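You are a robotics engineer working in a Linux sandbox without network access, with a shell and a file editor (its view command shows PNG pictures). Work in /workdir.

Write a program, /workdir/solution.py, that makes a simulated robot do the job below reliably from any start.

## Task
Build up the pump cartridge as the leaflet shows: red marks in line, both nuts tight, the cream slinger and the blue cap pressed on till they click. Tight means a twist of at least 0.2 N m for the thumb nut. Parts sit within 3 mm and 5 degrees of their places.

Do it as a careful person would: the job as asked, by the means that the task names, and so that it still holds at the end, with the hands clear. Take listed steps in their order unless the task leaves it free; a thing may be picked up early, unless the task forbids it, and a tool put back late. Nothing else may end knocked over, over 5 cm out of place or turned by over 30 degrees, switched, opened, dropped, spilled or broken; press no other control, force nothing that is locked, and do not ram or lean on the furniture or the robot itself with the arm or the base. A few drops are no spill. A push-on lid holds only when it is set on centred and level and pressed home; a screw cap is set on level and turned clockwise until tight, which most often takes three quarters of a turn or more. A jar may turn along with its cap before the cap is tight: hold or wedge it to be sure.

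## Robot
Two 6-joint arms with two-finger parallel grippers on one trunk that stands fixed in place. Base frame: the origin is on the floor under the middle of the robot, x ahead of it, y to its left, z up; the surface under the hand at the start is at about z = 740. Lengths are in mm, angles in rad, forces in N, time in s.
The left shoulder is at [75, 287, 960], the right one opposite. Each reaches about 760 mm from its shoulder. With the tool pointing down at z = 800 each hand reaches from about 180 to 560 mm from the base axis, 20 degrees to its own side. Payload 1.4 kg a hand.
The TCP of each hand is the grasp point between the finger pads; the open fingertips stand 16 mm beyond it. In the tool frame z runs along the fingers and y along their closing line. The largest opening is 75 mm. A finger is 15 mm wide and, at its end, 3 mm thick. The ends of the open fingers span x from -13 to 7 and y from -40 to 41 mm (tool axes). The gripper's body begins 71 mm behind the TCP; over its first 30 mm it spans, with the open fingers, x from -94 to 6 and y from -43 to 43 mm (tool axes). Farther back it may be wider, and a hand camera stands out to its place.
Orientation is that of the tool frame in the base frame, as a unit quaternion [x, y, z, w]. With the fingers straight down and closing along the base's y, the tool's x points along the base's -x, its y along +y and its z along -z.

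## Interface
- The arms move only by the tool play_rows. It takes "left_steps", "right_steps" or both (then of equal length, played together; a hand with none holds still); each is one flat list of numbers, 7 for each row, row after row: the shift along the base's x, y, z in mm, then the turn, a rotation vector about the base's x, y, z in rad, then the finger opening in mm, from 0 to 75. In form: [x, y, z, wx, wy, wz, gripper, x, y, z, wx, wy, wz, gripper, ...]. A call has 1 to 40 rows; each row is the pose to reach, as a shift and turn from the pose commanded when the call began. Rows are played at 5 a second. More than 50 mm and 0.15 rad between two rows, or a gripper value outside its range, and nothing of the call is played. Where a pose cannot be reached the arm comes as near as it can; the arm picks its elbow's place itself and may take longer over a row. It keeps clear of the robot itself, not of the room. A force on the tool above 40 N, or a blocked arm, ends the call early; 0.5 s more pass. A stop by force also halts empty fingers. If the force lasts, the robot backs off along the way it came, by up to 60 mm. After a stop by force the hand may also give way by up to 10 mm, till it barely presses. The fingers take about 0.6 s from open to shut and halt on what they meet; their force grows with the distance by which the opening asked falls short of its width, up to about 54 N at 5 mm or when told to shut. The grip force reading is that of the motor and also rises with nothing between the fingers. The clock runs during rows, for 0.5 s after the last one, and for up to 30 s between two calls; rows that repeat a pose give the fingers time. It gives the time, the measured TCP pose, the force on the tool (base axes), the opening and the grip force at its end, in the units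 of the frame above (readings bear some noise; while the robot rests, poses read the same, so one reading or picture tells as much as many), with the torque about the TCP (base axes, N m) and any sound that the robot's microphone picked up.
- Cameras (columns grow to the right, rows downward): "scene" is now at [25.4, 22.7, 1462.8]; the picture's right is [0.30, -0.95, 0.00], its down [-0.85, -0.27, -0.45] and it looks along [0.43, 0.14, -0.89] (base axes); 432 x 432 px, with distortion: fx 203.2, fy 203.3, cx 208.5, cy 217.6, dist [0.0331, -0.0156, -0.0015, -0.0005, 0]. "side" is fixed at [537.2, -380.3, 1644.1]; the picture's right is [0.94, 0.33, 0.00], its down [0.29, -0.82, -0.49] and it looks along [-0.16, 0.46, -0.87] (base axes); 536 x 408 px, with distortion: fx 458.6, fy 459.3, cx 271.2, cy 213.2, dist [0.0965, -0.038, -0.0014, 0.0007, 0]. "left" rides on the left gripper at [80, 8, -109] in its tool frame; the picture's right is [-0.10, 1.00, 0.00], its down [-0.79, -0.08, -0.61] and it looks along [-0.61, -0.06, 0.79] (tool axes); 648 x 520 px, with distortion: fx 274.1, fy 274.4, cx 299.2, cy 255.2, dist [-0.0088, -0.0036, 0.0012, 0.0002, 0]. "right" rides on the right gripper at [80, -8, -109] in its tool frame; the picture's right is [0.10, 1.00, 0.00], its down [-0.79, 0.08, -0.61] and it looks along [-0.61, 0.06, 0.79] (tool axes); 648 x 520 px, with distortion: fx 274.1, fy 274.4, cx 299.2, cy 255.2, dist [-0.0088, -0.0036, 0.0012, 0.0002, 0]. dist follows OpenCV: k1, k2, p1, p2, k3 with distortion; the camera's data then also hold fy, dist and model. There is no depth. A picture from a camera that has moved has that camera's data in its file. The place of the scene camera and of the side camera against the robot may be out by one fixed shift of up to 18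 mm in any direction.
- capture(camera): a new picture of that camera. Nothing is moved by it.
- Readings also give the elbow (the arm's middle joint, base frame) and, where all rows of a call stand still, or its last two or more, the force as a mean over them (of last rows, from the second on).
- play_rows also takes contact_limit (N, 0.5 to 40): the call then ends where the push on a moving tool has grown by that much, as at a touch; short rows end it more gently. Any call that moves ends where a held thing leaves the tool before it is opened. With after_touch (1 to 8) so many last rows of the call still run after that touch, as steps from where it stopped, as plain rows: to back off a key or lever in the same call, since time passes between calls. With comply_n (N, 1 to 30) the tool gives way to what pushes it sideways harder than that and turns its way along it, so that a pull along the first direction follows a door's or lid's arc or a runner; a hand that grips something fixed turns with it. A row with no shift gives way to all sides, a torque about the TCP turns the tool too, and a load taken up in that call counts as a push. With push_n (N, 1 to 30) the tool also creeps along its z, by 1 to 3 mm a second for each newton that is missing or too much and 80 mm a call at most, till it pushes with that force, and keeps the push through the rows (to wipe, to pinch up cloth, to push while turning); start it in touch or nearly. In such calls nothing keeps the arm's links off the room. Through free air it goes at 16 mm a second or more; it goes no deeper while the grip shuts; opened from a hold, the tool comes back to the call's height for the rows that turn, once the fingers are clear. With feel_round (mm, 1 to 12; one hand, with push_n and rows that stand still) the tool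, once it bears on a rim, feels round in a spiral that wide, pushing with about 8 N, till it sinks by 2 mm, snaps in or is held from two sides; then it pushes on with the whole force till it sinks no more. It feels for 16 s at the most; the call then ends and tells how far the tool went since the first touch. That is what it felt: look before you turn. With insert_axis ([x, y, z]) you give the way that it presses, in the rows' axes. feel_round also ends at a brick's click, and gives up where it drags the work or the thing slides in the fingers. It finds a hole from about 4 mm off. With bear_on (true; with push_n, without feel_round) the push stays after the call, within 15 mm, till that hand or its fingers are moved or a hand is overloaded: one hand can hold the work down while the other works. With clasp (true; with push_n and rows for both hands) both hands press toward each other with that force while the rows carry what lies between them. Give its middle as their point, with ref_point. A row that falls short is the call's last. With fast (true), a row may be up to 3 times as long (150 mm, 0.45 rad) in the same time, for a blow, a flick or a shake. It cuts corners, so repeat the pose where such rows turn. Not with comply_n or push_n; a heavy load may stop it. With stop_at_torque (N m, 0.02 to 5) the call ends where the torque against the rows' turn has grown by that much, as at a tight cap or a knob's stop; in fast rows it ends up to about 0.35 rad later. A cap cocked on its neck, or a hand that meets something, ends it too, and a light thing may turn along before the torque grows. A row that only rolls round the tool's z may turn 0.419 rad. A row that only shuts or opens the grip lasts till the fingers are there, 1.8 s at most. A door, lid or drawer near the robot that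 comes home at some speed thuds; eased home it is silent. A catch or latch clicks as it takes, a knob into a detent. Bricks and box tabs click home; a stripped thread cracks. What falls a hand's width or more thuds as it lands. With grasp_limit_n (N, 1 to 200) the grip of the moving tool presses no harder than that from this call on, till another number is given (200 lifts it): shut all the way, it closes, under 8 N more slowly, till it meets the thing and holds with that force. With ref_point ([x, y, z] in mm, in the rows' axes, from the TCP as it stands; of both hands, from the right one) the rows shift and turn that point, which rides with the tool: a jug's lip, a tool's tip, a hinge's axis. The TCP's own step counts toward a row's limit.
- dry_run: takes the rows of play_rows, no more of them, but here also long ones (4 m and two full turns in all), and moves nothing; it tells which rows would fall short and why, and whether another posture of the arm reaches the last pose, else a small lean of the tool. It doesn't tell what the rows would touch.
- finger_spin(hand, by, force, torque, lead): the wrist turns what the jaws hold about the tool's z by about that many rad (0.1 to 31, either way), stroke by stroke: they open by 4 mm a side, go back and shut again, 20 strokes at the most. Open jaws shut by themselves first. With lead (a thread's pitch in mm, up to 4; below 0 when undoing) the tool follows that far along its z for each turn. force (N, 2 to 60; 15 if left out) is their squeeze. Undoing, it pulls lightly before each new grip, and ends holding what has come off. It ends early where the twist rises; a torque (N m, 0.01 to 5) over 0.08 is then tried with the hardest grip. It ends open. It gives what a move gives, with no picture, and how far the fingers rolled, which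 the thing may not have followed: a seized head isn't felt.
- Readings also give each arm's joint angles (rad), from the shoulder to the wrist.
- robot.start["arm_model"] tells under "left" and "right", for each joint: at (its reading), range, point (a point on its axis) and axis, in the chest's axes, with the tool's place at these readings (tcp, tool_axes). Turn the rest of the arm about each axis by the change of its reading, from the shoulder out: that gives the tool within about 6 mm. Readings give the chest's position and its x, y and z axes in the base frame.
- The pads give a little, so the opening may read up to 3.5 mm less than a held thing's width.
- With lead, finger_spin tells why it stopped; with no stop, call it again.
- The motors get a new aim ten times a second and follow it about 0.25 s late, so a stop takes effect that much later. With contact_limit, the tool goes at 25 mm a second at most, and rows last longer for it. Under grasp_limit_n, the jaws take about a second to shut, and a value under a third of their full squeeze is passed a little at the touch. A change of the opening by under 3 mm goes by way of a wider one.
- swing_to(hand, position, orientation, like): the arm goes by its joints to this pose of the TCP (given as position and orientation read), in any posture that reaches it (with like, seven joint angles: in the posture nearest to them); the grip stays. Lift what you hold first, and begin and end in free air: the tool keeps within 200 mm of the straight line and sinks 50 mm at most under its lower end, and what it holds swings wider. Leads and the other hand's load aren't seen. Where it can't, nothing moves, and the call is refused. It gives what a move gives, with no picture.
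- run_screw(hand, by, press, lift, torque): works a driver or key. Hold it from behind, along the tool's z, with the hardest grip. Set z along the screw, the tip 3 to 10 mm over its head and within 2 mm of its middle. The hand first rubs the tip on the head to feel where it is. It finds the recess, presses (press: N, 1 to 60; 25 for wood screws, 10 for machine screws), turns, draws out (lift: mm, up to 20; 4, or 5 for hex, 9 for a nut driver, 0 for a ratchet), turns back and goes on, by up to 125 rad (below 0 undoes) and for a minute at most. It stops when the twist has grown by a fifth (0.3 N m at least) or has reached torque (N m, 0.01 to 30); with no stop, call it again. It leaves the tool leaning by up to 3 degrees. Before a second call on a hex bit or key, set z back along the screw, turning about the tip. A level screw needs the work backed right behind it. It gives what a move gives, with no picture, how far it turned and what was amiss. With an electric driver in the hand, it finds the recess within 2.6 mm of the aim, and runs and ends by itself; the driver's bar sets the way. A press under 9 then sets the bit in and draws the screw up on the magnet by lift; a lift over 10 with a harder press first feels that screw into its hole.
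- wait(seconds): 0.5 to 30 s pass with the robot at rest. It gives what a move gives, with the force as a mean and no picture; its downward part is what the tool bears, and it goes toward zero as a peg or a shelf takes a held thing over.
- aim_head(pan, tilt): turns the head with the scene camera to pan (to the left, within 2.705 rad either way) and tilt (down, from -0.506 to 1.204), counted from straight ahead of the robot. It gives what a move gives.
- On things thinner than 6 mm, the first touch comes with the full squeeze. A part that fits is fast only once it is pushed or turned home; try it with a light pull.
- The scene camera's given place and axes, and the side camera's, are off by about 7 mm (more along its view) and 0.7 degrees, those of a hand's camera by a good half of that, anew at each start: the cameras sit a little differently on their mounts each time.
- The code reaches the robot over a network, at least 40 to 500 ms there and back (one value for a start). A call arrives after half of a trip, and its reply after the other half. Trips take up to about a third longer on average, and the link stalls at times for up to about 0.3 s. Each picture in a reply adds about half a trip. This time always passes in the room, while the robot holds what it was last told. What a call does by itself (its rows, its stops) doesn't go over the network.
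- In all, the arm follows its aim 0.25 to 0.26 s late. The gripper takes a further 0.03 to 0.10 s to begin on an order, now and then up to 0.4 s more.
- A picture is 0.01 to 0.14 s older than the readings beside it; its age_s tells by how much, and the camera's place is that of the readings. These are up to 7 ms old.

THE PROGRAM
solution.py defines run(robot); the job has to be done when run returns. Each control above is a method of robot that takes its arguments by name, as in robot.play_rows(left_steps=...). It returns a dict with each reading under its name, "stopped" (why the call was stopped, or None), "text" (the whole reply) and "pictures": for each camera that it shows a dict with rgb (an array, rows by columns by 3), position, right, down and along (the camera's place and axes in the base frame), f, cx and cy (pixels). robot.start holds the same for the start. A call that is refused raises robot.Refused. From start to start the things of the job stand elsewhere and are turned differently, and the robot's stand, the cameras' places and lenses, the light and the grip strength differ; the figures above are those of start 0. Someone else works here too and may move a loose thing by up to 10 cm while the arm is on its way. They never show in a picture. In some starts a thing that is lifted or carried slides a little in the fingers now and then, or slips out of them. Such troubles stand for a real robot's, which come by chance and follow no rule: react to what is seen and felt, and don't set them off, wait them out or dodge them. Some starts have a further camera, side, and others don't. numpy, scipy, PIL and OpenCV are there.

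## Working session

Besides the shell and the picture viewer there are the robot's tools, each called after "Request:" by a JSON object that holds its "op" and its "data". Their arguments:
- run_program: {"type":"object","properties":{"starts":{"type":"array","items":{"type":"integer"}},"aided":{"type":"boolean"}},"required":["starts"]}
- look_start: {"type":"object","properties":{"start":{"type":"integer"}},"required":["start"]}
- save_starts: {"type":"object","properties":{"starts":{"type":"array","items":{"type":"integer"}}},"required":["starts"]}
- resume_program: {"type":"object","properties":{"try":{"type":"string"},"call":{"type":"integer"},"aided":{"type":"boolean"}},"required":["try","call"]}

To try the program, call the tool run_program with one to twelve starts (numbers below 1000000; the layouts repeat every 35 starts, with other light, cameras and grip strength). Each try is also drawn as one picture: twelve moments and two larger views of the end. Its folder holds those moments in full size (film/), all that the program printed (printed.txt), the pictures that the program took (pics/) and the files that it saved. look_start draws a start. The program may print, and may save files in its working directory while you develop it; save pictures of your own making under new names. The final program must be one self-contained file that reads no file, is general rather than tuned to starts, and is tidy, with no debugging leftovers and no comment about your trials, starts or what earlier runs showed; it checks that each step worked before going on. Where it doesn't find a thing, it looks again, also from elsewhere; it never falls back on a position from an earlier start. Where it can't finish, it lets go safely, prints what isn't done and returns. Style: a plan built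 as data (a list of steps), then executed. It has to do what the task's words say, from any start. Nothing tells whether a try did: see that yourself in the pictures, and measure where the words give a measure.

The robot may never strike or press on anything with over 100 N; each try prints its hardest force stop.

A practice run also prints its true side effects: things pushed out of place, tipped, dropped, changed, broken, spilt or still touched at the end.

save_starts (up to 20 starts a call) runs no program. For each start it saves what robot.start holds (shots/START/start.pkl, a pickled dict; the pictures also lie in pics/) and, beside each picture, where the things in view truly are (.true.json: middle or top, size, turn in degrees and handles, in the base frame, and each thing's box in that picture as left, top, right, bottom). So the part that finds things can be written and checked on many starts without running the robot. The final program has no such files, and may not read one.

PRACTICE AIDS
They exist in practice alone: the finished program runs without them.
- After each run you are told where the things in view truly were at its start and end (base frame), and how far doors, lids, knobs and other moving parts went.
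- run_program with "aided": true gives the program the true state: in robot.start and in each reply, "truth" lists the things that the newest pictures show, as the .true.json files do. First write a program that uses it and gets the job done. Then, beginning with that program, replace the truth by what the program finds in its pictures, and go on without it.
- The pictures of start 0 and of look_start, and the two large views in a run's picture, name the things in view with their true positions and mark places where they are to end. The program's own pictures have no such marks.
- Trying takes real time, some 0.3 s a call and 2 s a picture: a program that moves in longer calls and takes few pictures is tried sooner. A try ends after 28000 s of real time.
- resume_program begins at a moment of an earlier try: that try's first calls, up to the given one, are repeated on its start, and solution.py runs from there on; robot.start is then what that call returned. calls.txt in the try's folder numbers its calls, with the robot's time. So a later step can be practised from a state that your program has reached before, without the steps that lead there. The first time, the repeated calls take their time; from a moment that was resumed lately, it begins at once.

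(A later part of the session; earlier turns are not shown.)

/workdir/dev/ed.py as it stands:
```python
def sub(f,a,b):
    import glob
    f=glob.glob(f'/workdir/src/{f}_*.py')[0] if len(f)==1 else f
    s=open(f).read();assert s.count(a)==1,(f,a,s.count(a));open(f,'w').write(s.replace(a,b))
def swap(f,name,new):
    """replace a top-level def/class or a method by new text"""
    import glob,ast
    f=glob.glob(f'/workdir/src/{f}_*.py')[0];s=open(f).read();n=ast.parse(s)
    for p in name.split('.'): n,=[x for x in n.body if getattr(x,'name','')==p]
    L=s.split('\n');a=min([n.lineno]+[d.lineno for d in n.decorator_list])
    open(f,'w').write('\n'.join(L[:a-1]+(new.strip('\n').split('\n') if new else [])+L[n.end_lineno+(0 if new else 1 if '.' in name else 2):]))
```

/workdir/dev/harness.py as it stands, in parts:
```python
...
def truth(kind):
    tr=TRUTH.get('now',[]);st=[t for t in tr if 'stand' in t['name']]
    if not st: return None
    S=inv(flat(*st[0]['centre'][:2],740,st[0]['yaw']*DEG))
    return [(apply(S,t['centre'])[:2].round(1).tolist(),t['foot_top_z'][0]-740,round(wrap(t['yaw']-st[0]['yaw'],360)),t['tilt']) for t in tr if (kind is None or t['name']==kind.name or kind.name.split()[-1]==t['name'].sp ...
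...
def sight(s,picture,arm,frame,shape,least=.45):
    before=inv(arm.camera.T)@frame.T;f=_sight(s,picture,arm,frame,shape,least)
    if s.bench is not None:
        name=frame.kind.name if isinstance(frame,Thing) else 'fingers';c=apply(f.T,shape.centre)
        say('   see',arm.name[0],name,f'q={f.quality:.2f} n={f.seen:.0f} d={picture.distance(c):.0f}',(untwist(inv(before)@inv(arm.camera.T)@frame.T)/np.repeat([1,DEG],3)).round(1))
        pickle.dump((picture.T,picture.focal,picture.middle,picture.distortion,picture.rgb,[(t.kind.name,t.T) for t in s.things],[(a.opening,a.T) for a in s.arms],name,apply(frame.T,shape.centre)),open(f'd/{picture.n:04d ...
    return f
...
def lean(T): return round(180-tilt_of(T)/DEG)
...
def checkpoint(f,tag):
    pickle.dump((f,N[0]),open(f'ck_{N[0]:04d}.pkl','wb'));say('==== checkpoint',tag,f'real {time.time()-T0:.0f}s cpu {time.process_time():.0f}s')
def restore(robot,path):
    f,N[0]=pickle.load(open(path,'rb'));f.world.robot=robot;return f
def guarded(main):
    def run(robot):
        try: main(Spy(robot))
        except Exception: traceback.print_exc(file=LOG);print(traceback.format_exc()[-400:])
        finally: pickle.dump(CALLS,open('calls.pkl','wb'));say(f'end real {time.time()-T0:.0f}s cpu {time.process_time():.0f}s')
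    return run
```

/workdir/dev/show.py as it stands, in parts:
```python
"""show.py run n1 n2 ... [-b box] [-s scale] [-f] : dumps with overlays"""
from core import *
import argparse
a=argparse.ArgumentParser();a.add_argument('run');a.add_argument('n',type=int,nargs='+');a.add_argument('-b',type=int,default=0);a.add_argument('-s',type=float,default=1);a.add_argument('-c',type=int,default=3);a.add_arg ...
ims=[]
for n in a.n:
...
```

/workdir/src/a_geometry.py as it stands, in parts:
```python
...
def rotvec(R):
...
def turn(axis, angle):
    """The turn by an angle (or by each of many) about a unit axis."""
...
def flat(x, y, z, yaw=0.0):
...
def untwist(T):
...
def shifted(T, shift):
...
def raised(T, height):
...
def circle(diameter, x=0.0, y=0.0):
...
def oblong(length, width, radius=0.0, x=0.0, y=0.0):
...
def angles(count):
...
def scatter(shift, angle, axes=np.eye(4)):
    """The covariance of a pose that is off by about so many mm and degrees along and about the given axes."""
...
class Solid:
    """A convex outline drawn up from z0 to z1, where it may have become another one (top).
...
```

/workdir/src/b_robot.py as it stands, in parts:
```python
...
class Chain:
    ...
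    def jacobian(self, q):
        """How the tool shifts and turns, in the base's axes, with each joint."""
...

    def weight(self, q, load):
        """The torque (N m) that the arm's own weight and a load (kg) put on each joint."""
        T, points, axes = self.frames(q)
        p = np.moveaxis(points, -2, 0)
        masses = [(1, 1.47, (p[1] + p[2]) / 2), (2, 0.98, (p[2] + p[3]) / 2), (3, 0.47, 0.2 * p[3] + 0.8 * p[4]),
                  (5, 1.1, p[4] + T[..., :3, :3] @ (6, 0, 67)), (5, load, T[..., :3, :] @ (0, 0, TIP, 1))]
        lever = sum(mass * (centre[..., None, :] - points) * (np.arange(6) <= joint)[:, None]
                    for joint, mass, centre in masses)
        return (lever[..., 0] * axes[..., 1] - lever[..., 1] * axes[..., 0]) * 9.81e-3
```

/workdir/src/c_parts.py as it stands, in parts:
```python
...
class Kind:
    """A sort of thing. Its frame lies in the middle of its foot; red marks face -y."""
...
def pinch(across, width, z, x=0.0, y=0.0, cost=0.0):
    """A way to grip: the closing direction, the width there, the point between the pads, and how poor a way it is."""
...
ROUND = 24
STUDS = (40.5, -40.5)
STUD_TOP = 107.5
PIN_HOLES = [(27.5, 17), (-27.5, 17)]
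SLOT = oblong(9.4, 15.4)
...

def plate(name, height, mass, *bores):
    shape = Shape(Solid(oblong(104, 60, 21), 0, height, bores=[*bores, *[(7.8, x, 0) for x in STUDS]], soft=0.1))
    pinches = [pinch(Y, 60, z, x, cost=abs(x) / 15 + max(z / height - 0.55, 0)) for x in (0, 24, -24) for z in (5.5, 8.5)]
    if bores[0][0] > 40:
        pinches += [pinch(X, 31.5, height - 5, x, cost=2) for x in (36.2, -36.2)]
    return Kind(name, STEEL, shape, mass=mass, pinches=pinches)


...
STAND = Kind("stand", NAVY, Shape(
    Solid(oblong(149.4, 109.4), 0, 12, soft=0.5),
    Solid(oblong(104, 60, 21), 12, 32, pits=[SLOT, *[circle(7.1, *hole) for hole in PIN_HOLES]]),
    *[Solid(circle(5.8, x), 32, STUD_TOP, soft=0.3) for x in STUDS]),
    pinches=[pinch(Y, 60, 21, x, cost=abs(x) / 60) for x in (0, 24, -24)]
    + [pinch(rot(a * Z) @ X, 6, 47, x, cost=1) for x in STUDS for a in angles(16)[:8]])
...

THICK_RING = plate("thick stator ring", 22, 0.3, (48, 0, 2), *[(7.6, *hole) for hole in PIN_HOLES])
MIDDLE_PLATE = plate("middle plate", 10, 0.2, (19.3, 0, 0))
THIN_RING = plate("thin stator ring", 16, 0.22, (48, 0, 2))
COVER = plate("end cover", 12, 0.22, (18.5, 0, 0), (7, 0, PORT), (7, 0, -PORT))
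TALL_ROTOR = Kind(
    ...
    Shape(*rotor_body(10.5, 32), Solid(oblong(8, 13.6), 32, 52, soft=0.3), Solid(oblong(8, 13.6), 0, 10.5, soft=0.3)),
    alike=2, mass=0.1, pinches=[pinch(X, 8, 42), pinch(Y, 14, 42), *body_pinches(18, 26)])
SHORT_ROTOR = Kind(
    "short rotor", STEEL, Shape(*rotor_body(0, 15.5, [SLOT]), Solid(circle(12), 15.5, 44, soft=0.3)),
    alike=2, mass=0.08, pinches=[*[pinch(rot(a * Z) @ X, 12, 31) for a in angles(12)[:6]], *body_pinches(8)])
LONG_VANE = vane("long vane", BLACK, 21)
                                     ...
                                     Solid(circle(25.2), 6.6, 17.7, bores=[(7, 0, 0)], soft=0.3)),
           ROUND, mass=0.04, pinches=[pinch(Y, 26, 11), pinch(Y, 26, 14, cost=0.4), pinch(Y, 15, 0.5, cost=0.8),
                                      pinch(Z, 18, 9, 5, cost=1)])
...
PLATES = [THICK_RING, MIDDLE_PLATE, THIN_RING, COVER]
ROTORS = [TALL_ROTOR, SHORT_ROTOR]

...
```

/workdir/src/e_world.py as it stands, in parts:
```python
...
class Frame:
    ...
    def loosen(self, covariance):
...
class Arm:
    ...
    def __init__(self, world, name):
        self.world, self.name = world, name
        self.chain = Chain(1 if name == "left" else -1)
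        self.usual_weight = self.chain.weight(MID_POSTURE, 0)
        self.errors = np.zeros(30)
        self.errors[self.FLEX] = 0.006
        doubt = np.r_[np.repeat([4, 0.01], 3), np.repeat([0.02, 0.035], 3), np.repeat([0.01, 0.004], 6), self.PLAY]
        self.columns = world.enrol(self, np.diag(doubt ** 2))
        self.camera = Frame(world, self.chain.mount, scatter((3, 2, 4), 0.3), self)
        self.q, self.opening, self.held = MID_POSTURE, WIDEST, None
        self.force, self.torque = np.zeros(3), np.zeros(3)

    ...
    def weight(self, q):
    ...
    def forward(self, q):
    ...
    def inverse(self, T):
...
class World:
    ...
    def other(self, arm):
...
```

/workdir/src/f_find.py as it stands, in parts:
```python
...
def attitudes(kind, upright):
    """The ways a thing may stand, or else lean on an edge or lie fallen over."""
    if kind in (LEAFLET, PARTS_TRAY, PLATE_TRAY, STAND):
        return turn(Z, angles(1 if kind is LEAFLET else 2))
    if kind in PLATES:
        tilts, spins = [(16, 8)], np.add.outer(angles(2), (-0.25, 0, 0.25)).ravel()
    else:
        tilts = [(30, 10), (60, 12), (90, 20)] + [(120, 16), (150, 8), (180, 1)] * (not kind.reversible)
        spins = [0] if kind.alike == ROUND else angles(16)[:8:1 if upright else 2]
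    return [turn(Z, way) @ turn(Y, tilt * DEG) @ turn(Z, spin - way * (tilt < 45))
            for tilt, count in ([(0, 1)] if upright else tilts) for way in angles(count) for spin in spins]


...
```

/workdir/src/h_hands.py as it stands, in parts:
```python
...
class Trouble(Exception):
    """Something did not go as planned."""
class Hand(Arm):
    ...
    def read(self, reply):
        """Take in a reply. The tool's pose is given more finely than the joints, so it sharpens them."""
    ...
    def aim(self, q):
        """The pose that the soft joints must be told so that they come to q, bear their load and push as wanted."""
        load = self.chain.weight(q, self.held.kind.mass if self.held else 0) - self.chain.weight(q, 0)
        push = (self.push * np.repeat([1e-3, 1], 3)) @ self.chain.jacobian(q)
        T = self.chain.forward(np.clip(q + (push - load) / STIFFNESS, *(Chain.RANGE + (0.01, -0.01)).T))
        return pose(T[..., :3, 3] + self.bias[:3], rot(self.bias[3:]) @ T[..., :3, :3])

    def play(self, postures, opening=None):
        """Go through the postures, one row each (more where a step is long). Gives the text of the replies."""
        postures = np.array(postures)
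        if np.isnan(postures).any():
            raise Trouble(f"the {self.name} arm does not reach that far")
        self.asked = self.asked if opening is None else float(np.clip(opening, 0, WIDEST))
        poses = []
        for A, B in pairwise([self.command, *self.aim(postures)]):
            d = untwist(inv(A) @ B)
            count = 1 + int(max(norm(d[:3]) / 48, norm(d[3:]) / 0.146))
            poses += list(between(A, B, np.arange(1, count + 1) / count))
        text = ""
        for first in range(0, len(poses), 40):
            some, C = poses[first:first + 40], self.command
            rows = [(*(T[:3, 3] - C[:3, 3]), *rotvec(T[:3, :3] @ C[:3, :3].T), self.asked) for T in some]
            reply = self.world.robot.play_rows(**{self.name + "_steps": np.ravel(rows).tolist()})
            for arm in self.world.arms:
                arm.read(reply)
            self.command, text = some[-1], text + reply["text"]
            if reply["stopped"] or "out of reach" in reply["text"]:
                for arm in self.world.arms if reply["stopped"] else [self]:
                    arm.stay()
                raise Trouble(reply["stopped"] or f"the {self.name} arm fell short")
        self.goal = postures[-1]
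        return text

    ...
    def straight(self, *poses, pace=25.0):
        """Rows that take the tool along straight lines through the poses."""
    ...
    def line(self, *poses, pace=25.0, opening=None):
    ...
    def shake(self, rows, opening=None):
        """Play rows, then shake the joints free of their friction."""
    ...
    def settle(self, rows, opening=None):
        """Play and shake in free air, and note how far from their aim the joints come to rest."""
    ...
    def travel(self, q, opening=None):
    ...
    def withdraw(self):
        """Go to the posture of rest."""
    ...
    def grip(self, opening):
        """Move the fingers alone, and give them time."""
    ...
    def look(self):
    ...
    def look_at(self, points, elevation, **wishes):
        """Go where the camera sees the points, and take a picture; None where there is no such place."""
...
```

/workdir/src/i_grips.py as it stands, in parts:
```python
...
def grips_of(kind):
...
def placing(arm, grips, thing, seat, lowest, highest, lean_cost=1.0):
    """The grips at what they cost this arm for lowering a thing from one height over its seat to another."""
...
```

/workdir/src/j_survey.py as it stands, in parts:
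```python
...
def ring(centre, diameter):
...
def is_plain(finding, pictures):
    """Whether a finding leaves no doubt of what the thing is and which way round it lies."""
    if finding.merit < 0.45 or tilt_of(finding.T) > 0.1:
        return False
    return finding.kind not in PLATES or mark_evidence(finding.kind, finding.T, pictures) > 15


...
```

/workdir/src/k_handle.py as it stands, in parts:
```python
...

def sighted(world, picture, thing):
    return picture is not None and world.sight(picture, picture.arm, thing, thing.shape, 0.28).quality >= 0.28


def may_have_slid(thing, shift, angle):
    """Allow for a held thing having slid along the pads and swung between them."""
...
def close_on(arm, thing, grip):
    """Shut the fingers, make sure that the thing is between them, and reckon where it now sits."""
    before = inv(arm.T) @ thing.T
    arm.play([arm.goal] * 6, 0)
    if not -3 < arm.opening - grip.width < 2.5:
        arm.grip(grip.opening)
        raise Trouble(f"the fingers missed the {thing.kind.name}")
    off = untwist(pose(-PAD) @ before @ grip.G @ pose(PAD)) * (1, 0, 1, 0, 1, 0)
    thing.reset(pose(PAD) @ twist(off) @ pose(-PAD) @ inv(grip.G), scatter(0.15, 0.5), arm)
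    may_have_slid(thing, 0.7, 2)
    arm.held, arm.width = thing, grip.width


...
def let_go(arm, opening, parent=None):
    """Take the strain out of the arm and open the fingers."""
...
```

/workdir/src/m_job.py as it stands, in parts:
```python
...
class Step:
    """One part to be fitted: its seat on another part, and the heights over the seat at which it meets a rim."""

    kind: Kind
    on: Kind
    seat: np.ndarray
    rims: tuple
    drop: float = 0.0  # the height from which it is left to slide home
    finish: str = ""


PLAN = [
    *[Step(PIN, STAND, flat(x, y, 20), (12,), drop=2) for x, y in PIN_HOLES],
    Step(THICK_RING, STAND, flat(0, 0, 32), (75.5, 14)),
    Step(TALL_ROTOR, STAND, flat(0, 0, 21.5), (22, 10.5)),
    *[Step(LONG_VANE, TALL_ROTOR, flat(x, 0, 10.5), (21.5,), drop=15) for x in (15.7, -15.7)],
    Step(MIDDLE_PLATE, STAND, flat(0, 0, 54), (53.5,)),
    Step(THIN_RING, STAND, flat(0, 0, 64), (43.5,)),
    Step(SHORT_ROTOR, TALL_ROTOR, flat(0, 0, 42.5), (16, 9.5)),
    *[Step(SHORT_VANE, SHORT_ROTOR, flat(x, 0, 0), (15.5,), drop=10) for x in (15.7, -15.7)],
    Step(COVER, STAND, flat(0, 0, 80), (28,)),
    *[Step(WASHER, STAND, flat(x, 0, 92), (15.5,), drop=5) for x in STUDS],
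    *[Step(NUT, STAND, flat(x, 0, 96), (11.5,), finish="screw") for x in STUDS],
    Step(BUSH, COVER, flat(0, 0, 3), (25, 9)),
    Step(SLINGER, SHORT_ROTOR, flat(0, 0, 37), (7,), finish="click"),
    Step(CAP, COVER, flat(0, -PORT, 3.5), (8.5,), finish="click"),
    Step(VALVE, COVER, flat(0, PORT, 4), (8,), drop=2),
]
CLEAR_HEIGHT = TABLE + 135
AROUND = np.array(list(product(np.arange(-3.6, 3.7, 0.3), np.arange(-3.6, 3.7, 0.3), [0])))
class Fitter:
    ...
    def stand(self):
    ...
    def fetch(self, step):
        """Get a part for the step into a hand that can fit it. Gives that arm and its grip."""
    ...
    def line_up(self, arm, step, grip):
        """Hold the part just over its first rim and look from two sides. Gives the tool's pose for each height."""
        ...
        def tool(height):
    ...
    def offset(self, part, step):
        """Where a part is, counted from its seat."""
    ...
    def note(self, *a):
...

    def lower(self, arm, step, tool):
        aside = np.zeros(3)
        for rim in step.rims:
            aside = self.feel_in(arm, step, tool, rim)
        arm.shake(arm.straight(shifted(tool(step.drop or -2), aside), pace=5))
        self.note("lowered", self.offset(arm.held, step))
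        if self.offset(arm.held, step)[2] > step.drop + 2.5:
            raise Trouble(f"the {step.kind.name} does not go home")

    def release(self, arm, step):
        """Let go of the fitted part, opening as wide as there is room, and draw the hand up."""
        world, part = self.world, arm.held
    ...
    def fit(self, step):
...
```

```bash
cd /workdir/dev; python - <<'E'
from ed import *
sub('c','STUDS = (40.5, -40.5)\nSTUD_TOP = 107.5\nPIN_HOLES = [(27.5, 17), (-27.5, 17)]','STUDS = (40.8, -40.8)\nPIN_HOLES = [(27.7, 17.1), (-27.7, 17.1)]')
sub('c','''    Solid(oblong(149.4, 109.4), 0, 12, soft=0.5),
    Solid(oblong(104, 60, 21), 12, 32,''','''    Solid(oblong(150, 110), 2.3, 13.7, soft=0.4),
    Solid(oblong(104, 60, 21), 13.7, 34,''')
sub('c','circle(5.8, x), 32, STUD_TOP,','circle(5.7, x), 34, 108.5,')
sub('c','pinch(Y, 60, 21, x, cost=abs(x) / 60)','pinch(Y, 60, 23, x, cost=abs(x) / 60)')
sub('c','"thick stator ring", 22, 0.3,','"thick stator ring", 22, 0.66,')
sub('c','plate("middle plate", 10, 0.2, (19.3, 0, 0))','plate("middle plate", 10, 0.42, (19.3, 0, 0), alike=2)')
sub('c','def plate(name, height, mass, *bores):','def plate(name, height, mass, *bores, alike=1):')
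sub('c','Kind(name, STEEL, shape, mass=mass, pinches=pinches)','Kind(name, STEEL, shape, alike, mass=mass, pinches=pinches)')
sub('c','16, 0.22,','16, 0.48,');sub('c','12, 0.22,','12, 0.5,');sub('c','mass=0.1,','mass=0.25,');sub('c','mass=0.08,','mass=0.18,')
sub('c','ROTORS = [','MARKED = [THICK_RING, THIN_RING, COVER]\nROTORS = [')
sub('f','''            if kind in PLATES:
                details''','''            if kind in MARKED:
                details''')
sub('j','finding.kind not in PLATES or','finding.kind not in MARKED or')
sub('b','''    def weight(self, q, load):
        """The torque (N m) that the arm's own weight and a load (kg) put on each joint."""''','''    def weight(self, q, held=None):
        """The torque (N m) that the arm's own weight and that of a held thing put on each joint."""''')
sub('b',''' @ (6, 0, 67)), (5, load, T[..., :3, :] @ (0, 0, TIP, 1))]
''',''' @ (6, 0, 67))]
        if held:
            masses.append((5, held.kind.mass, T[..., :3, :] @ held.local @ (*held.shape.centre, 1)))
''')
sub('e','weight(MID_POSTURE, 0)','weight(MID_POSTURE)')
sub('e','weight(q, self.held.kind.mass if self.held else 0)','weight(q, self.held)')
sub('h','self.chain.weight(q, self.held.kind.mass if self.held else 0) - self.chain.weight(q, 0)','self.chain.weight(q, self.held) - self.chain.weight(q)')
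swap('k','sighted','''
def sighted(world, picture, thing):
    least = 0.18 if thing.kind.colour is BROWN else 0.28
    return picture is not None and world.sight(picture, picture.arm, thing, thing.shape, least).quality >= least
''')
s=open('/workdir/src/m_job.py').read()
a=s.index('PLAN = [');b=s.index('CLEAR_HEIGHT =')
s=s[:a]+'''PLAN = [
    *[Step(PIN, STAND, flat(x, y, 22), (12,), drop=3) for x, y in PIN_HOLES],
    Step(THICK_RING, STAND, flat(0, 0, 34), (74, 14)),
    Step(TALL_ROTOR, STAND, flat(0, 0, 23.5), (22, 10.5), aside=1.5),
    *[Step(LONG_VANE, TALL_ROTOR, flat(x, 0, 10.5), (21.5,), drop=15) for x in (16, -16)],
    Step(MIDDLE_PLATE, STAND, flat(0, 0, 56), (52,)),
    Step(THIN_RING, STAND, flat(0, 0, 66), (42,)),
    Step(SHORT_ROTOR, TALL_ROTOR, flat(0, 0, 42.5), (16, 9.5), aside=1.5),
    *[Step(SHORT_VANE, SHORT_ROTOR, flat(x, 0, 0), (15.5,), drop=10) for x in (16, -16)],
    Step(COVER, STAND, flat(0, 0, 82), (26,)),
    *[Step(WASHER, STAND, flat(x, 0, 94), (14,), drop=6) for x in STUDS],
    *[Step(NUT, STAND, flat(x, 0, 98), (10,), finish="screw") for x in STUDS],
    Step(BUSH, COVER, flat(0, 0, 3), (25, 9)),
    Step(SLINGER, SHORT_ROTOR, flat(0, 0, 37), (7,), finish="click"),
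    Step(CAP, COVER, flat(0, -PORT, 3.5), (8.5,), finish="click"),
    Step(VALVE, COVER, flat(0, PORT, 4), (8,), drop=2),
]
'''+s[b:]
open('/workdir/src/m_job.py','w').write(s)
sub('m','''    finish: str = ""
''','''    aside: float = 0.0  # how far the first rim's middle lies off the seat's, along y
    finish: str = ""
''')
swap('m','Fitter.feel_in','''
    def feel_in(self, arm, step, tool, rim, middle):
        """Tap the part on a rim, each time where the way in is likeliest, till it goes in. Gives where it did.

        A tap is made by the shoulder alone: the other joints stick, so it is known where the part will land.
        """
        part, odds, shoulder = arm.held, (1 + (AROUND ** 2).sum(1) / 2) ** -2.5, np.eye(6)[1]
        caught, miss = np.exp(-cdist(AROUND, AROUND, "sqeuclidean")), np.zeros(3)
        for _ in range(14):
            aim = middle + AROUND[(caught @ odds).argmax()]
            q = arm.inverse(shifted(tool(rim), aim - miss))
            dip = shoulder / -arm.chain.jacobian(q)[2, 1]
            arm.play([*arm.straight(shifted(tool(rim + 4), aim), pace=8), *(q - 3.5 * dip + SHAKE),
                      *(q + shoulder * FRICTION + np.outer((0, 1.5, 2.5), dip))])
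            landed = self.offset(part, step)
            arm.shake([arm.inverse(shifted(tool(max(rim - 6, step.drop)), landed * (1, 1, 0) - miss))])
            there = self.offset(part, step)
            self.note("tap", rim, aim, landed, there)
            if there[2] < rim - 2.7:
                return there * (1, 1, 0)
            miss += 0.5 * (landed - aim) * (1, 1, 0)
            for tried, share in ((landed, 0.85), (there, 0.5)):
                odds = odds * (1 - share * np.exp(-((middle + AROUND - tried)[:, :2] ** 2).sum(1) / 0.7))
        raise Trouble(f"the {part.kind.name} does not go in")
''')
swap('m','Fitter.lower','''
    def lower(self, arm, step, tool):
        middle = step.aside * self.stand.T[:3, 1]
        for rim in step.rims:
            middle = (self.feel_in(arm, step, tool, rim, middle) - middle) / 2
        if self.offset(arm.held, step)[2] > step.drop + 1:
            arm.shake(arm.straight(shifted(tool(step.drop or -2), middle), pace=6))
        self.note("lowered", self.offset(arm.held, step))
        if self.offset(arm.held, step)[2] > step.drop + 2.5:
            raise Trouble(f"the {step.kind.name} does not go home")
''')
E
cat > x1.py <<'E'
def main(robot):
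    f=restore(robot,'/workdir/runs/020_start0/ck_0299.pkl');w=f.world
    f.stand.local=raised(f.stand.local,-1.7)
    for t in w.things:
        if t.parent is f.stand: t.local=raised(t.local,1.7)
    for k,st in list(enumerate(PLAN))[9:14]:
        f.fit(st);checkpoint(f,k+1)
    st=PLAN[14];a,g=f.fetch(st);tool=f.line_up(a,st,g);checkpoint(f,'nut lined')
run=guarded(main)
E
```

```text
(no output)
```

Request:
{"op": "resume_program", "data": {"try": "020_start0", "call": 299, "aided": true}}

```text
start 0: the program ran to its end; ended at 849 s after 31 calls; force stops 0; side effects: vp short vane1 is still touched; picture: runs/021_start0/film.png
truly, at the start (base frame, mm): cartridge stand middle [396.0, 71.0, 794.0], turned -15.0 degrees; thick stator ring middle [267.0, 303.0, 766.0], turned -92.0 degrees; middle plate middle [440.0, 534.0, 754.0], turned 21.0 degrees; thin stator ring middle [281.0, 512.0, 760.0], turned -12.0 degrees; end cover middle [402.0, 312.0, 761.0], turned -94.0 degrees; tall rotor middle [585.0, 510.0, 766.0], turned 71.0 degrees; short rotor middle [502.0, 404.0, 777.0], turned 86.0 degrees; long vane middle [298.0, -101.0, 760.0], turned -93.0 degrees; short vane middle [619.0, -187.0, 748.0], turned 14.0 degrees; dowel pin middle [363.0, -105.0, 759.0], turned -93.0 degrees; clamp washer middle [357.0, -215.0, 764.0], turned -93.0 degrees; long vane middle [295.0, -156.0, 760.0], turned -93.0 degrees; short vane middle [224.0, -186.0, 748.0], turned 10.0 degrees; dowel pin middle [360.0, -160.0, 759.0], turned -93.0 degrees; clamp washer middle [354.0, -269.0, 764.0], turned -93.0 degrees; bearing bush middle [262.0, 91.0, 748.0], turned 19.0 degrees
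truly, at the end (base frame, mm): cartridge stand middle [396.0, 71.0, 794.0], turned -15.0 degrees; thick stator ring middle [396.0, 71.0, 785.0], turned -15.0 degrees; middle plate middle [396.0, 71.0, 801.0], turned 165.0 degrees; thin stator ring middle [325.0, 489.0, 763.0], turned -15.0 degrees; end cover middle [402.0, 312.0, 761.0], turned -94.0 degrees; tall rotor middle [396.0, 70.0, 789.0], turned -16.0 degrees; short rotor middle [502.0, 404.0, 777.0], turned 86.0 degrees; long vane middle [380.0, 75.0, 785.0], turned -16.0 degrees; short vane middle [619.0, -187.0, 748.0], turned 14.0 degrees; long vane middle [411.0, 66.0, 785.0], turned -15.0 degrees; short vane middle [381.0, 69.0, 960.0], turned 4.0 degrees; bearing bush middle [262.0, 91.0, 748.0], turned 19.0 degrees; exhaust valve middle [396.0, 171.0, 750.0], turned -142.0 degrees; thumb nut middle [529.0, -83.0, 764.0], turned -27.0 degrees; thumb nut middle [220.0, -142.0, 749.0], turned 88.0 degrees; gas ballast cap middle [201.0, 32.0, 752.0], turned 101.0 degrees
  ~^^^^^^^^
  File "/workdir/src/k_handle.py", line 78, in pass_on
    close_on(taker, thing, plan.grip)
    ~~~~~~~~^^^^^^^^^^^^^^^^^^^^^^^^^
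  File "/workdir/dev/harness.py", line 49, in f
    try: r=g(*a,**k)
           ~^^^^^^^^
  File "/workdir/src/k_handle.py", line 48, in close_on
    raise Trouble(f"the fingers missed the {thing.kind.name}")
core.Trouble: the fingers missed the short vane
```

```bash
cd /workdir; tail -3 runs/020*/calls.txt | cut -c1-100; grep -v 'tray\|see . stand' runs/021*/log.txt | cut -c1-200
```

```text
299 758.7 s capture
300 765.6 s play_rows
301 765.8 s capture
 299 Fitter.choose_grip short vane at [ 229. -188.  740.] cost 5.66 right w=4.0 lean=15 [0.8s]
 299 Fitter.choose_grip short vane at [ 624. -184.  740.] cost 6.13 right w=4.0 lean=22 [0.5s]
 300    settle r [2.79 1.09 5.82] bias [-0.2  0.4  0.6  1.7 -1.7 -3.4]
 301    see r short vane q=0.22 n=89 d=190 [ 0.8 -0.5 -0.   0.  -0.   0.3]
 302    settle r [ 1.88 -0.08  1.12] bias [-1.1  0.5  0.3  2.1 -0.1 -5.2]
 303    see r short vane q=0.41 n=106 d=162 [-0.  -0.4 -0.1  0.  -0.   2.5]
 304    settle r [1.89 1.12 1.1 ] bias [-2.1  0.2  0.1  1.9  1.7 -5.6]
 305 close_on 3.1 of 4.0 [0.0s]
 306 Fitter.choose_grip short vane at [ 378. -420.  740.] cost 6.11 right w=4.0 lean=15 [0.7s]
 306 Fitter.choose_grip short vane at [ 378. -420.  740.] cost 6.72 right w=4.0 lean=7 [0.6s]
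 306 Fitter.choose_grip short vane at [ 378. -420.  740.] cost 6.10 right w=4.0 lean=15 [0.6s]
 306 Fitter.choose_grip short vane at [ 378. -420.  740.] cost 5.68 right w=4.0 lean=7 [0.7s]
 306 Fitter.choose_grip short vane at [ 368. -441.  740.] cost 6.94 right w=4.0 lean=15 [0.6s]
 306 Fitter.choose_grip short vane at [ 368. -441.  740.] cost 6.98 right w=4.0 lean=22 [0.6s]
 306 Fitter.choose_grip short vane at [ 368. -441.  740.] cost 6.12 right w=4.0 lean=15 [0.6s]
 306 Fitter.choose_grip short vane at [ 368. -441.  740.] cost 7.21 right w=4.0 lean=15 [0.6s]
 307    settle r [0.74 0.84 1.04] bias [-2.3 -0.  -0.2 -2.7  2.  -7.4]
 308    settle r [-0.21  0.27  0.41] bias [-2.3 -0.1 -0.3 -3.5  1.7 -7.8]
 312 set_down  [0.1s]
 312 Fitter.choose_grip short vane at [ 381. -420.  741.] cost 22.00 right w=4.0 lean=0 [0.6s]
 313    settle r [-1.36  1.43 -0.2 ] bias [-1.8 -0.6 -0.3 -2.1 -2.8 -8.4]
 314    see r short vane q=0.36 n=103 d=186 [ 2.5  0.5 -0.1 -0.  -0.   3.3]
 315    settle r [-0.26 -0.01  0.13] bias [-1.7 -0.6 -0.3 -0.8 -2.9 -9.1]
 316    see r short vane q=0.32 n=119 d=162 [ 0.1  0.2 -0.2  0.  -0.   0.9]
 317    settle r [-0.19 -0.23  0.51] bias [-1.6 -0.5 -0.4  0.6 -3.  -8.5]
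 318 close_on 2.9 of 4.0 [0.0s]
 321    settle r [-1.16 -0.42 -0.78] bias [-1.3 -0.5 -0.2 -0.6 -1.6 -5.9]
 322    see r short vane q=0.59 n=33 d=146 [-0.5 -0.3  0.3 -0.4  0.5 -0.3]
 324    settle l [ -6.23 193.02  60.22] bias [  4.3  -4.7  -2.7  23.1  19.1 -21.6]
 325    see l short vane q=0.40 n=11 d=344 [-0.8  1.7  0.1  0.2  0.2  0.4]
 326    settle l [ -2.94 188.01  54.57] bias [  9.1  -9.5  -7.5  47.1  43.1 -45.6]
 327    see l short vane q=0.47 n=57 d=313 [-0.2 -0.8 -0.4 -0.1 -0.2  0.6]
 328    settle l [ -0.3  181.92  50.71] bias [ 13.9 -14.3 -12.3  71.1  67.1 -69.6]
 330 close_on TROUBLE the fingers missed the short vane
 330 pass_on TROUBLE the fingers missed the short vane
Traceback (most recent call last):
  File "/workdir/dev/harness.py", line 64, in run
    try: main(Spy(robot))
         ~~~~^^^^^^^^^^^^
  File "/workdir/dev/x1.py", line 7, in main
    f.fit(st);checkpoint(f,k+1)
    ~~~~~^^^^
  File "/workdir/src/m_job.py", line 190, in fit
    arm, grip = self.fetch(step)
                ~~~~~~~~~~^^^^^^
  File "/workdir/src/m_job.py", line 99, in fetch
    pass_on(arm, plan)
    ~~~~~~~^^^^^^^^^^^
  File "/workdir/dev/harness.py", line 49, in f
    try: r=g(*a,**k)
           ~^^^^^^^^
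  File "/workdir/src/k_handle.py", line 78, in pass_on
    close_on(taker, thing, plan.grip)
    ~~~~~~~~^^^^^^^^^^^^^^^^^^^^^^^^^
  File "/workdir/dev/harness.py", line 49, in f
    try: r=g(*a,**k)
           ~^^^^^^^^
  File "/workdir/src/k_handle.py", line 48, in close_on
    raise Trouble(f"the fingers missed the {thing.kind.name}")
core.Trouble: the fingers missed the short vane
 330 end real 717s cpu 9s
```

```bash
cd /workdir/dev; cat > x1.py <<'E'
def main(robot):
    f=restore(robot,'/workdir/runs/016_start0/ck_0069.pkl');w=f.world
    f.stand.local=raised(f.stand.local,-1.7)
    def press(a,st,forces):
        q=a.q
        for F in forces:
            a.push=np.r_[0,0,-F,0,0,0];a.play([q]*4);say('press',F,f.offset(a.held,st),a.force,a.opening)
        a.push=np.zeros(6);a.play([a.q]*3)
    st=PLAN[14];a,g=f.fetch(st);tool=f.line_up(a,st,g);t=a.held;o=w.other(a);checkpoint(f,'nut lined')
    sh=np.eye(6)[1]
    for aim in [(0,0,0),(0,0,0)]:
        rim=10;q=a.inverse(shifted(tool(rim),aim));dip=sh/-a.chain.jacobian(q)[2,1]
        a.play([*a.straight(shifted(tool(rim+4),aim),pace=8),*(q-3.5*dip+SHAKE)]);say('hover',f.offset(t,st))
        a.play(q+sh*FRICTION+np.outer((0,1.5,2.5),dip));say('landed',f.offset(t,st),a.force)
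        a.shake([a.inverse(tool(rim-6))]);say('there',f.offset(t,st),a.force)
    o.look();say(truth(NUT));checkpoint(f,'nut on')
    for k in range(3):
        r=robot.finger_spin(hand=a.name,by=4,force=30,torque=.35,lead=1.5);a.read(r);say(r['time_s'],f.offset(t,st),a.opening,a.force,a.torque,a.q)
        p=o.look();sighted(w,p,f.stand);say(truth(NUT))
run=guarded(main)
E
```

```text
(no output)
```

Request:
{"op": "resume_program", "data": {"try": "016_start0", "call": 69, "aided": true}}

```text
start 0: the program ran to its end; ended at 179 s after 7 calls; force stops 0; side effects: none; picture: runs/022_start0/film.png
truly, at the start (base frame, mm): cartridge stand middle [396.0, 71.0, 794.0], turned -15.0 degrees; thick stator ring middle [267.0, 303.0, 766.0], turned -92.0 degrees; middle plate middle [440.0, 534.0, 754.0], turned 21.0 degrees; thin stator ring middle [281.0, 512.0, 760.0], turned -12.0 degrees; end cover middle [402.0, 312.0, 761.0], turned -94.0 degrees; tall rotor middle [585.0, 510.0, 766.0], turned 71.0 degrees; short rotor middle [502.0, 404.0, 777.0], turned 86.0 degrees; long vane middle [298.0, -101.0, 760.0], turned -93.0 degrees; short vane middle [619.0, -187.0, 748.0], turned 14.0 degrees; dowel pin middle [363.0, -105.0, 759.0], turned -93.0 degrees; clamp washer middle [357.0, -215.0, 764.0], turned -93.0 degrees; long vane middle [295.0, -156.0, 760.0], turned -93.0 degrees; short vane middle [224.0, -186.0, 748.0], turned 10.0 degrees; dowel pin middle [360.0, -160.0, 759.0], turned -93.0 degrees; clamp washer middle [354.0, -269.0, 764.0], turned -93.0 degrees; bearing bush middle [262.0, 91.0, 748.0], turned 19.0 degrees
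truly, at the end (base frame, mm): cartridge stand middle [396.0, 71.0, 794.0], turned -15.0 degrees; thick stator ring middle [267.0, 303.0, 766.0], turned -92.0 degrees; middle plate middle [440.0, 534.0, 754.0], turned 21.0 degrees; thin stator ring middle [281.0, 512.0, 760.0], turned -12.0 degrees; end cover middle [402.0, 312.0, 761.0], turned -94.0 degrees; tall rotor middle [585.0, 510.0, 766.0], turned 71.0 degrees; short rotor middle [502.0, 404.0, 777.0], turned 86.0 degrees; long vane middle [298.0, -101.0, 760.0], turned -93.0 degrees; short vane middle [619.0, -187.0, 748.0], turned 14.0 degrees; dowel pin middle [363.0, -105.0, 759.0], turned -93.0 degrees; clamp washer middle [357.0, -215.0, 764.0], turned -93.0 degrees; long vane middle [295.0, -156.0, 760.0], turned -93.0 degrees; short vane middle [224.0, -186.0, 748.0], turned 10.0 degrees; dowel pin middle [360.0, -160.0, 759.0], turned -93.0 degrees; clamp washer middle [354.0, -269.0, 764.0], turned -93.0 degrees; bearing bush middle [262.0, 91.0, 748.0], turned 19.0 degrees
ip)
    ~~~~^^^^^^^^^^^^^^^^^
  File "/workdir/src/k_handle.py", line 57, in pick
    close_on(arm, thing, grip)
    ~~~~~~~~^^^^^^^^^^^^^^^^^^
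  File "/workdir/dev/harness.py", line 49, in f
    try: r=g(*a,**k)
           ~^^^^^^^^
  File "/workdir/src/k_handle.py", line 48, in close_on
    raise Trouble(f"the fingers missed the {thing.kind.name}")
core.Trouble: the fingers missed the thumb nut
```

```bash
cd /workdir; grep -v 'tray\|see . stand' runs/022*/log.txt | cut -c1-400
```

```text
  69 Fitter.choose_grip thumb nut at [ 225. -143.  740.] cost 1.32 right w=26.0 lean=7 [1.0s]
  69 Fitter.choose_grip thumb nut at [534. -81. 755.] cost 1.27 right w=26.0 lean=8 [0.2s]
  70    settle r [-0.67 -0.69  0.08] bias [ 0.2  0.2 -0.   0.4  0.1  0. ]
  71    see r thumb nut q=0.45 n=236 d=181 [-0.4 -0.4 -0.  -0.   0.  -0.8]
  72    settle r [0.19 1.53 1.18] bias [ 0.1 -0.4 -0.3 -0.1  0.6 -0. ]
  73    see r thumb nut q=0.46 n=260 d=159 [ 0.1 -0.   0.  -0.  -0.  -0.3]
  74    settle r [-0.07 -0.4   0.35] bias [ 0.1 -0.3 -0.4 -0.1  0.6  0.6]
  76 close_on TROUBLE the fingers missed the thumb nut
Traceback (most recent call last):
  File "/workdir/dev/harness.py", line 64, in run
    try: main(Spy(robot))
         ~~~~^^^^^^^^^^^^
  File "/workdir/dev/x1.py", line 9, in main
    st=PLAN[14];a,g=f.fetch(st);tool=f.line_up(a,st,g);t=a.held;o=w.other(a);checkpoint(f,'nut lined')
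                    ~~~~~~~^^^^
  File "/workdir/src/m_job.py", line 92, in fetch
    pick(arm, part, grip)
    ~~~~^^^^^^^^^^^^^^^^^
  File "/workdir/src/k_handle.py", line 57, in pick
    close_on(arm, thing, grip)
    ~~~~~~~~^^^^^^^^^^^^^^^^^^
  File "/workdir/dev/harness.py", line 49, in f
    try: r=g(*a,**k)
           ~^^^^^^^^
  File "/workdir/src/k_handle.py", line 48, in close_on
    raise Trouble(f"the fingers missed the {thing.kind.name}")
core.Trouble: the fingers missed the thumb nut
  76 end real 14s cpu 2s
```

```bash
cd /workdir/dev; python - <<'E'
from ed import *
sub('k','''    if not -3 < arm.opening - grip.width < 2.5:
        arm.grip(grip.opening)
        raise Trouble(f"the fingers missed the {thing.kind.name}")''','''    width = arm.opening
    if not max(grip.width - 4, 1.2) < width < grip.width + 2.5:
        arm.grip(grip.opening)
        raise Trouble(f"the fingers shut to {width} mm and missed the {thing.kind.name}")''')
E
python show.py '022*' 71 73 -s 5 -b 120
```

```text
(no output)
```

Request:
{"op": "resume_program", "data": {"try": "016_start0", "call": 69, "aided": true}}

```text
start 0: the program ran to its end; ended at 220 s after 26 calls; force stops 0; side effects: vp nut0 is still touched; picture: runs/023_start0/film.png
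truly, at the start (base frame, mm): cartridge stand middle [396.0, 71.0, 794.0], turned -15.0 degrees; thick stator ring middle [267.0, 303.0, 766.0], turned -92.0 degrees; middle plate middle [440.0, 534.0, 754.0], turned 21.0 degrees; thin stator ring middle [281.0, 512.0, 760.0], turned -12.0 degrees; end cover middle [402.0, 312.0, 761.0], turned -94.0 degrees; tall rotor middle [585.0, 510.0, 766.0], turned 71.0 degrees; short rotor middle [502.0, 404.0, 777.0], turned 86.0 degrees; long vane middle [298.0, -101.0, 760.0], turned -93.0 degrees; short vane middle [619.0, -187.0, 748.0], turned 14.0 degrees; dowel pin middle [363.0, -105.0, 759.0], turned -93.0 degrees; clamp washer middle [357.0, -215.0, 764.0], turned -93.0 degrees; long vane middle [295.0, -156.0, 760.0], turned -93.0 degrees; short vane middle [224.0, -186.0, 748.0], turned 10.0 degrees; dowel pin middle [360.0, -160.0, 759.0], turned -93.0 degrees; clamp washer middle [354.0, -269.0, 764.0], turned -93.0 degrees; bearing bush middle [262.0, 91.0, 748.0], turned 19.0 degrees
truly, at the end (base frame, mm): cartridge stand middle [396.0, 71.0, 794.0], turned -15.0 degrees; thick stator ring middle [267.0, 303.0, 766.0], turned -92.0 degrees; middle plate middle [440.0, 534.0, 754.0], turned 21.0 degrees; thin stator ring middle [281.0, 512.0, 760.0], turned -12.0 degrees; end cover middle [402.0, 312.0, 761.0], turned -94.0 degrees; tall rotor middle [585.0, 510.0, 766.0], turned 71.0 degrees; short rotor middle [502.0, 404.0, 777.0], turned 86.0 degrees; long vane middle [298.0, -101.0, 760.0], turned -93.0 degrees; short vane middle [619.0, -187.0, 748.0], turned 14.0 degrees; dowel pin middle [363.0, -105.0, 759.0], turned -93.0 degrees; clamp washer middle [357.0, -215.0, 764.0], turned -93.0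 degrees; long vane middle [295.0, -156.0, 760.0], turned -93.0 degrees; short vane middle [224.0, -186.0, 748.0], turned 10.0 degrees; dowel pin middle [360.0, -160.0, 759.0], turned -93.0 degrees; clamp washer middle [354.0, -269.0, 764.0], turned -93.0 degrees; bearing bush middle [262.0, 91.0, 748.0], turned 19.0 degrees
```

```bash
cd /workdir; grep -v 'tray\|see . stand' runs/023*/log.txt | cut -c1-400 | tail -n +7
```

```text
  74    settle r [ 0.43 -0.1   1.04] bias [ 0.  -0.4 -0.6 -0.   1.4 -0. ]
  75 close_on 23.2 of 26.0 [0.0s]
  78    see r thumb nut q=0.66 n=197 d=145 [-0.2 -0.  -0.4  1.   1.4 -0. ]
  79    settle r [-0.39 -1.37 -2.16] bias [ 0.1  0.   0.7  0.2  0.7 -0.4]
  82    see l thumb nut q=0.50 n=187 d=200 [ 0.3 -0.1 -0.4 -1.1 -1.   0.1]
  82    see r thumb nut q=0.65 n=196 d=146 [-0.   0.  -0.   0.1  0.2 -0.1]
  82 ==== checkpoint nut lined real 32s cpu 2s
  83 hover [ 0.07  0.13 10.67]
  84 landed [ 0.04 -0.07  9.7 ] [ 0.4 -0.5  0.5]
  85 there [-0.41  0.43  7.13] [1.1 1.6 0.5]
  86 hover [ 0.88 -0.47  7.37]
  87 landed [ 1.18 -1.05  7.37] [4.5 2.4 2.1]
  88 there [0.17 0.05 6.97] [-0.3 -0.1  0.6]
  89 []
  89 ==== checkpoint nut on real 50s cpu 2s
  90 !! finger_spin the wrist has no room to roll ['fingers rolled: 0.0', 'strokes: 0', 'stopped: the wrist has no room to roll']
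  90 214.8 [0.06 0.26 6.9 ] 22.9 [-0.2  0.  -0.6] [ 0.07 -0.12 -0.04] [0.62 1.   0.81 1.32 1.4  1.95]
  91 []
  92 !! finger_spin the wrist has no room to roll ['fingers rolled: 0.0', 'strokes: 0', 'stopped: the wrist has no room to roll']
  92 217.3 [-0.11  0.33  6.93] 22.9 [ 0.2 -1.2 -0.8] [ 0.09 -0.08 -0.03] [0.62 1.   0.81 1.32 1.4  1.95]
  93 []
  94 !! finger_spin the wrist has no room to roll ['fingers rolled: 0.0', 'strokes: 0', 'stopped: the wrist has no room to roll']
  94 219.8 [-0.4   0.21  7.11] 22.9 [2.4 2.5 0.9] [-0.11  0.24  0.05] [0.62 0.99 0.83 1.31 1.4  1.95]
  95 []
  95 end real 60s cpu 2s
```

```bash
cd /workdir/dev; python - <<'E'
from ed import *
sub('c','pinch(Y, 26, 11), pinch(Y, 26, 14, cost=0.4)','pinch(Y, 24.5, 11), pinch(Y, 24.5, 14, cost=0.4)')
sub('c','ROUND, mass=0.04,','ROUND, mass=0.06,')
sub('h','def play(self, postures, opening=None):','def play(self, postures, opening=None, **stops):')
sub('h','np.ravel(rows).tolist()})','np.ravel(rows).tolist()}, **stops)')
open('/workdir/src/i_grips.py','a').write('''

def stroke(arm, nut):
    """The longest clockwise turn that the arm can give a nut in one grip: its worth, that grip and the angle."""
    grips = placing(arm, grips_of(NUT), nut, nut.T, 0, 30, 3)
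    cost = np.where(grips.width > 20, grips.cost, np.inf).reshape(ROUND, -1)
    q = arm.inverse(nut.T @ grips.G).reshape(ROUND, -1, 6)
    worst, best = cost, (-np.inf, None, 0)
    step_cost = np.where(norm(q - np.roll(q, 1, 0), axis=2) < 0.7, np.roll(cost, 1, 0), np.inf)
    for count in range(1, 13):
        worst = np.maximum(worst, np.roll(step_cost, count - 1, 0))
        best = max(best, (3 * np.log(count) - worst.min(), grips[worst.argmin()], angles(ROUND)[count]),
                   key=lambda option: option[0])
    return best
''')
E
cat > x1.py <<'E'
def main(robot):
    f=restore(robot,'/workdir/runs/023_start0/ck_0089.pkl');w=f.world
    st=PLAN[14];a=w.right;t=a.held
    for h in w.arms: h.read(robot.start)
    say(f.offset(t,st))
    let_go(a,38,f.stand);a.line(raised(a.T,45))
    (v,g,ang),a=max(((stroke(h,t),h) for h in w.arms),key=lambda o:o[0][0]);say(a.name,v,ang,lean(t.T@g.G));o=w.other(a)
    o.withdraw()
    a.travel(a.inverse(raised(t.T@g.G,40)),38)
    arc=lambda step:t.T@turn(Z,-np.linspace(0,ang,int(ang/step)+1))@g.G
    p=o.look_at(ring(t.centre,30),20,shun=a.inverse(arc(.7)));sighted(w,p,f.stand);sighted(w,p,t);say(f.offset(t,st),truth(NUT))
    rows=a.straight(t.T@g.G)
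    for k in range(7):
        a.settle(rows);a.grip(0);G=inv(a.T)@t.T;T0_=a.T;q=a.inverse(arc(.13))
        try:
            for part in np.array_split(q,3):
                a.play(part,stop_at_torque=.3);say('  ',a.opening,a.force,a.torque,'lag',(untwist(inv(a.forward(a.goal))@a.T)*np.repeat([1,1000],3)).round(1))
        except Trouble as e: say('STOP',e,a.force,a.torque)
        say('turned',rotvec((a.T@inv(T0_))[:3,:3])[2],'dz',(a.T@G)[:3,3]-t.T[:3,3])
        t.local=raised(t.local,(a.T@G)[2,3]-t.T[2,3]);t.loosen(scatter((.1,.1,1),.1))
        a.grip(38);p=o.look();sighted(w,p,t);say(f.offset(t,st),truth(NUT))
        rows=a.inverse(arc(.14))[::-1];rows=rows[norm(rows-a.q,axis=1).argmin():]
run=guarded(main)
E
```

```text
(no output)
```

Request:
{"op": "resume_program", "data": {"try": "023_start0", "call": 89, "aided": true}}

```text
start 0: the program ran to its end; ended at 355 s after 56 calls; force stops 0; side effects: none; picture: runs/024_start0/film.png
truly, at the start (base frame, mm): cartridge stand middle [396.0, 71.0, 794.0], turned -15.0 degrees; thick stator ring middle [267.0, 303.0, 766.0], turned -92.0 degrees; middle plate middle [440.0, 534.0, 754.0], turned 21.0 degrees; thin stator ring middle [281.0, 512.0, 760.0], turned -12.0 degrees; end cover middle [402.0, 312.0, 761.0], turned -94.0 degrees; tall rotor middle [585.0, 510.0, 766.0], turned 71.0 degrees; short rotor middle [502.0, 404.0, 777.0], turned 86.0 degrees; long vane middle [298.0, -101.0, 760.0], turned -93.0 degrees; short vane middle [619.0, -187.0, 748.0], turned 14.0 degrees; dowel pin middle [363.0, -105.0, 759.0], turned -93.0 degrees; clamp washer middle [357.0, -215.0, 764.0], turned -93.0 degrees; long vane middle [295.0, -156.0, 760.0], turned -93.0 degrees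; short vane middle [224.0, -186.0, 748.0], turned 10.0 degrees; dowel pin middle [360.0, -160.0, 759.0], turned -93.0 degrees; clamp washer middle [354.0, -269.0, 764.0], turned -93.0 degrees; bearing bush middle [262.0, 91.0, 748.0], turned 19.0 degrees
truly, at the end (base frame, mm): cartridge stand middle [396.0, 71.0, 794.0], turned -15.0 degrees; thick stator ring middle [267.0, 303.0, 766.0], turned -92.0 degrees; middle plate middle [440.0, 534.0, 754.0], turned 21.0 degrees; thin stator ring middle [281.0, 512.0, 760.0], turned -12.0 degrees; end cover middle [402.0, 312.0, 761.0], turned -94.0 degrees; tall rotor middle [585.0, 510.0, 766.0], turned 71.0 degrees; short rotor middle [502.0, 404.0, 777.0], turned 86.0 degrees; long vane middle [298.0, -101.0, 760.0], turned -93.0 degrees; short vane middle [619.0, -187.0, 748.0], turned 14.0 degrees; dowel pin middle [363.0, -105.0, 759.0], turned -93.0 degrees; clamp washer middle [357.0, -215.0, 764.0], turned -93.0 degrees; long vane middle [295.0, -156.0, 760.0], turned -93.0 degrees; short vane middle [224.0, -186.0, 748.0], turned 10.0 degrees; dowel pin middle [360.0, -160.0, 759.0], turned -93.0 degrees; clamp washer middle [354.0, -269.0, 764.0], turned -93.0 degrees; bearing bush middle [262.0, 91.0, 748.0], turned 19.0 degrees
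```

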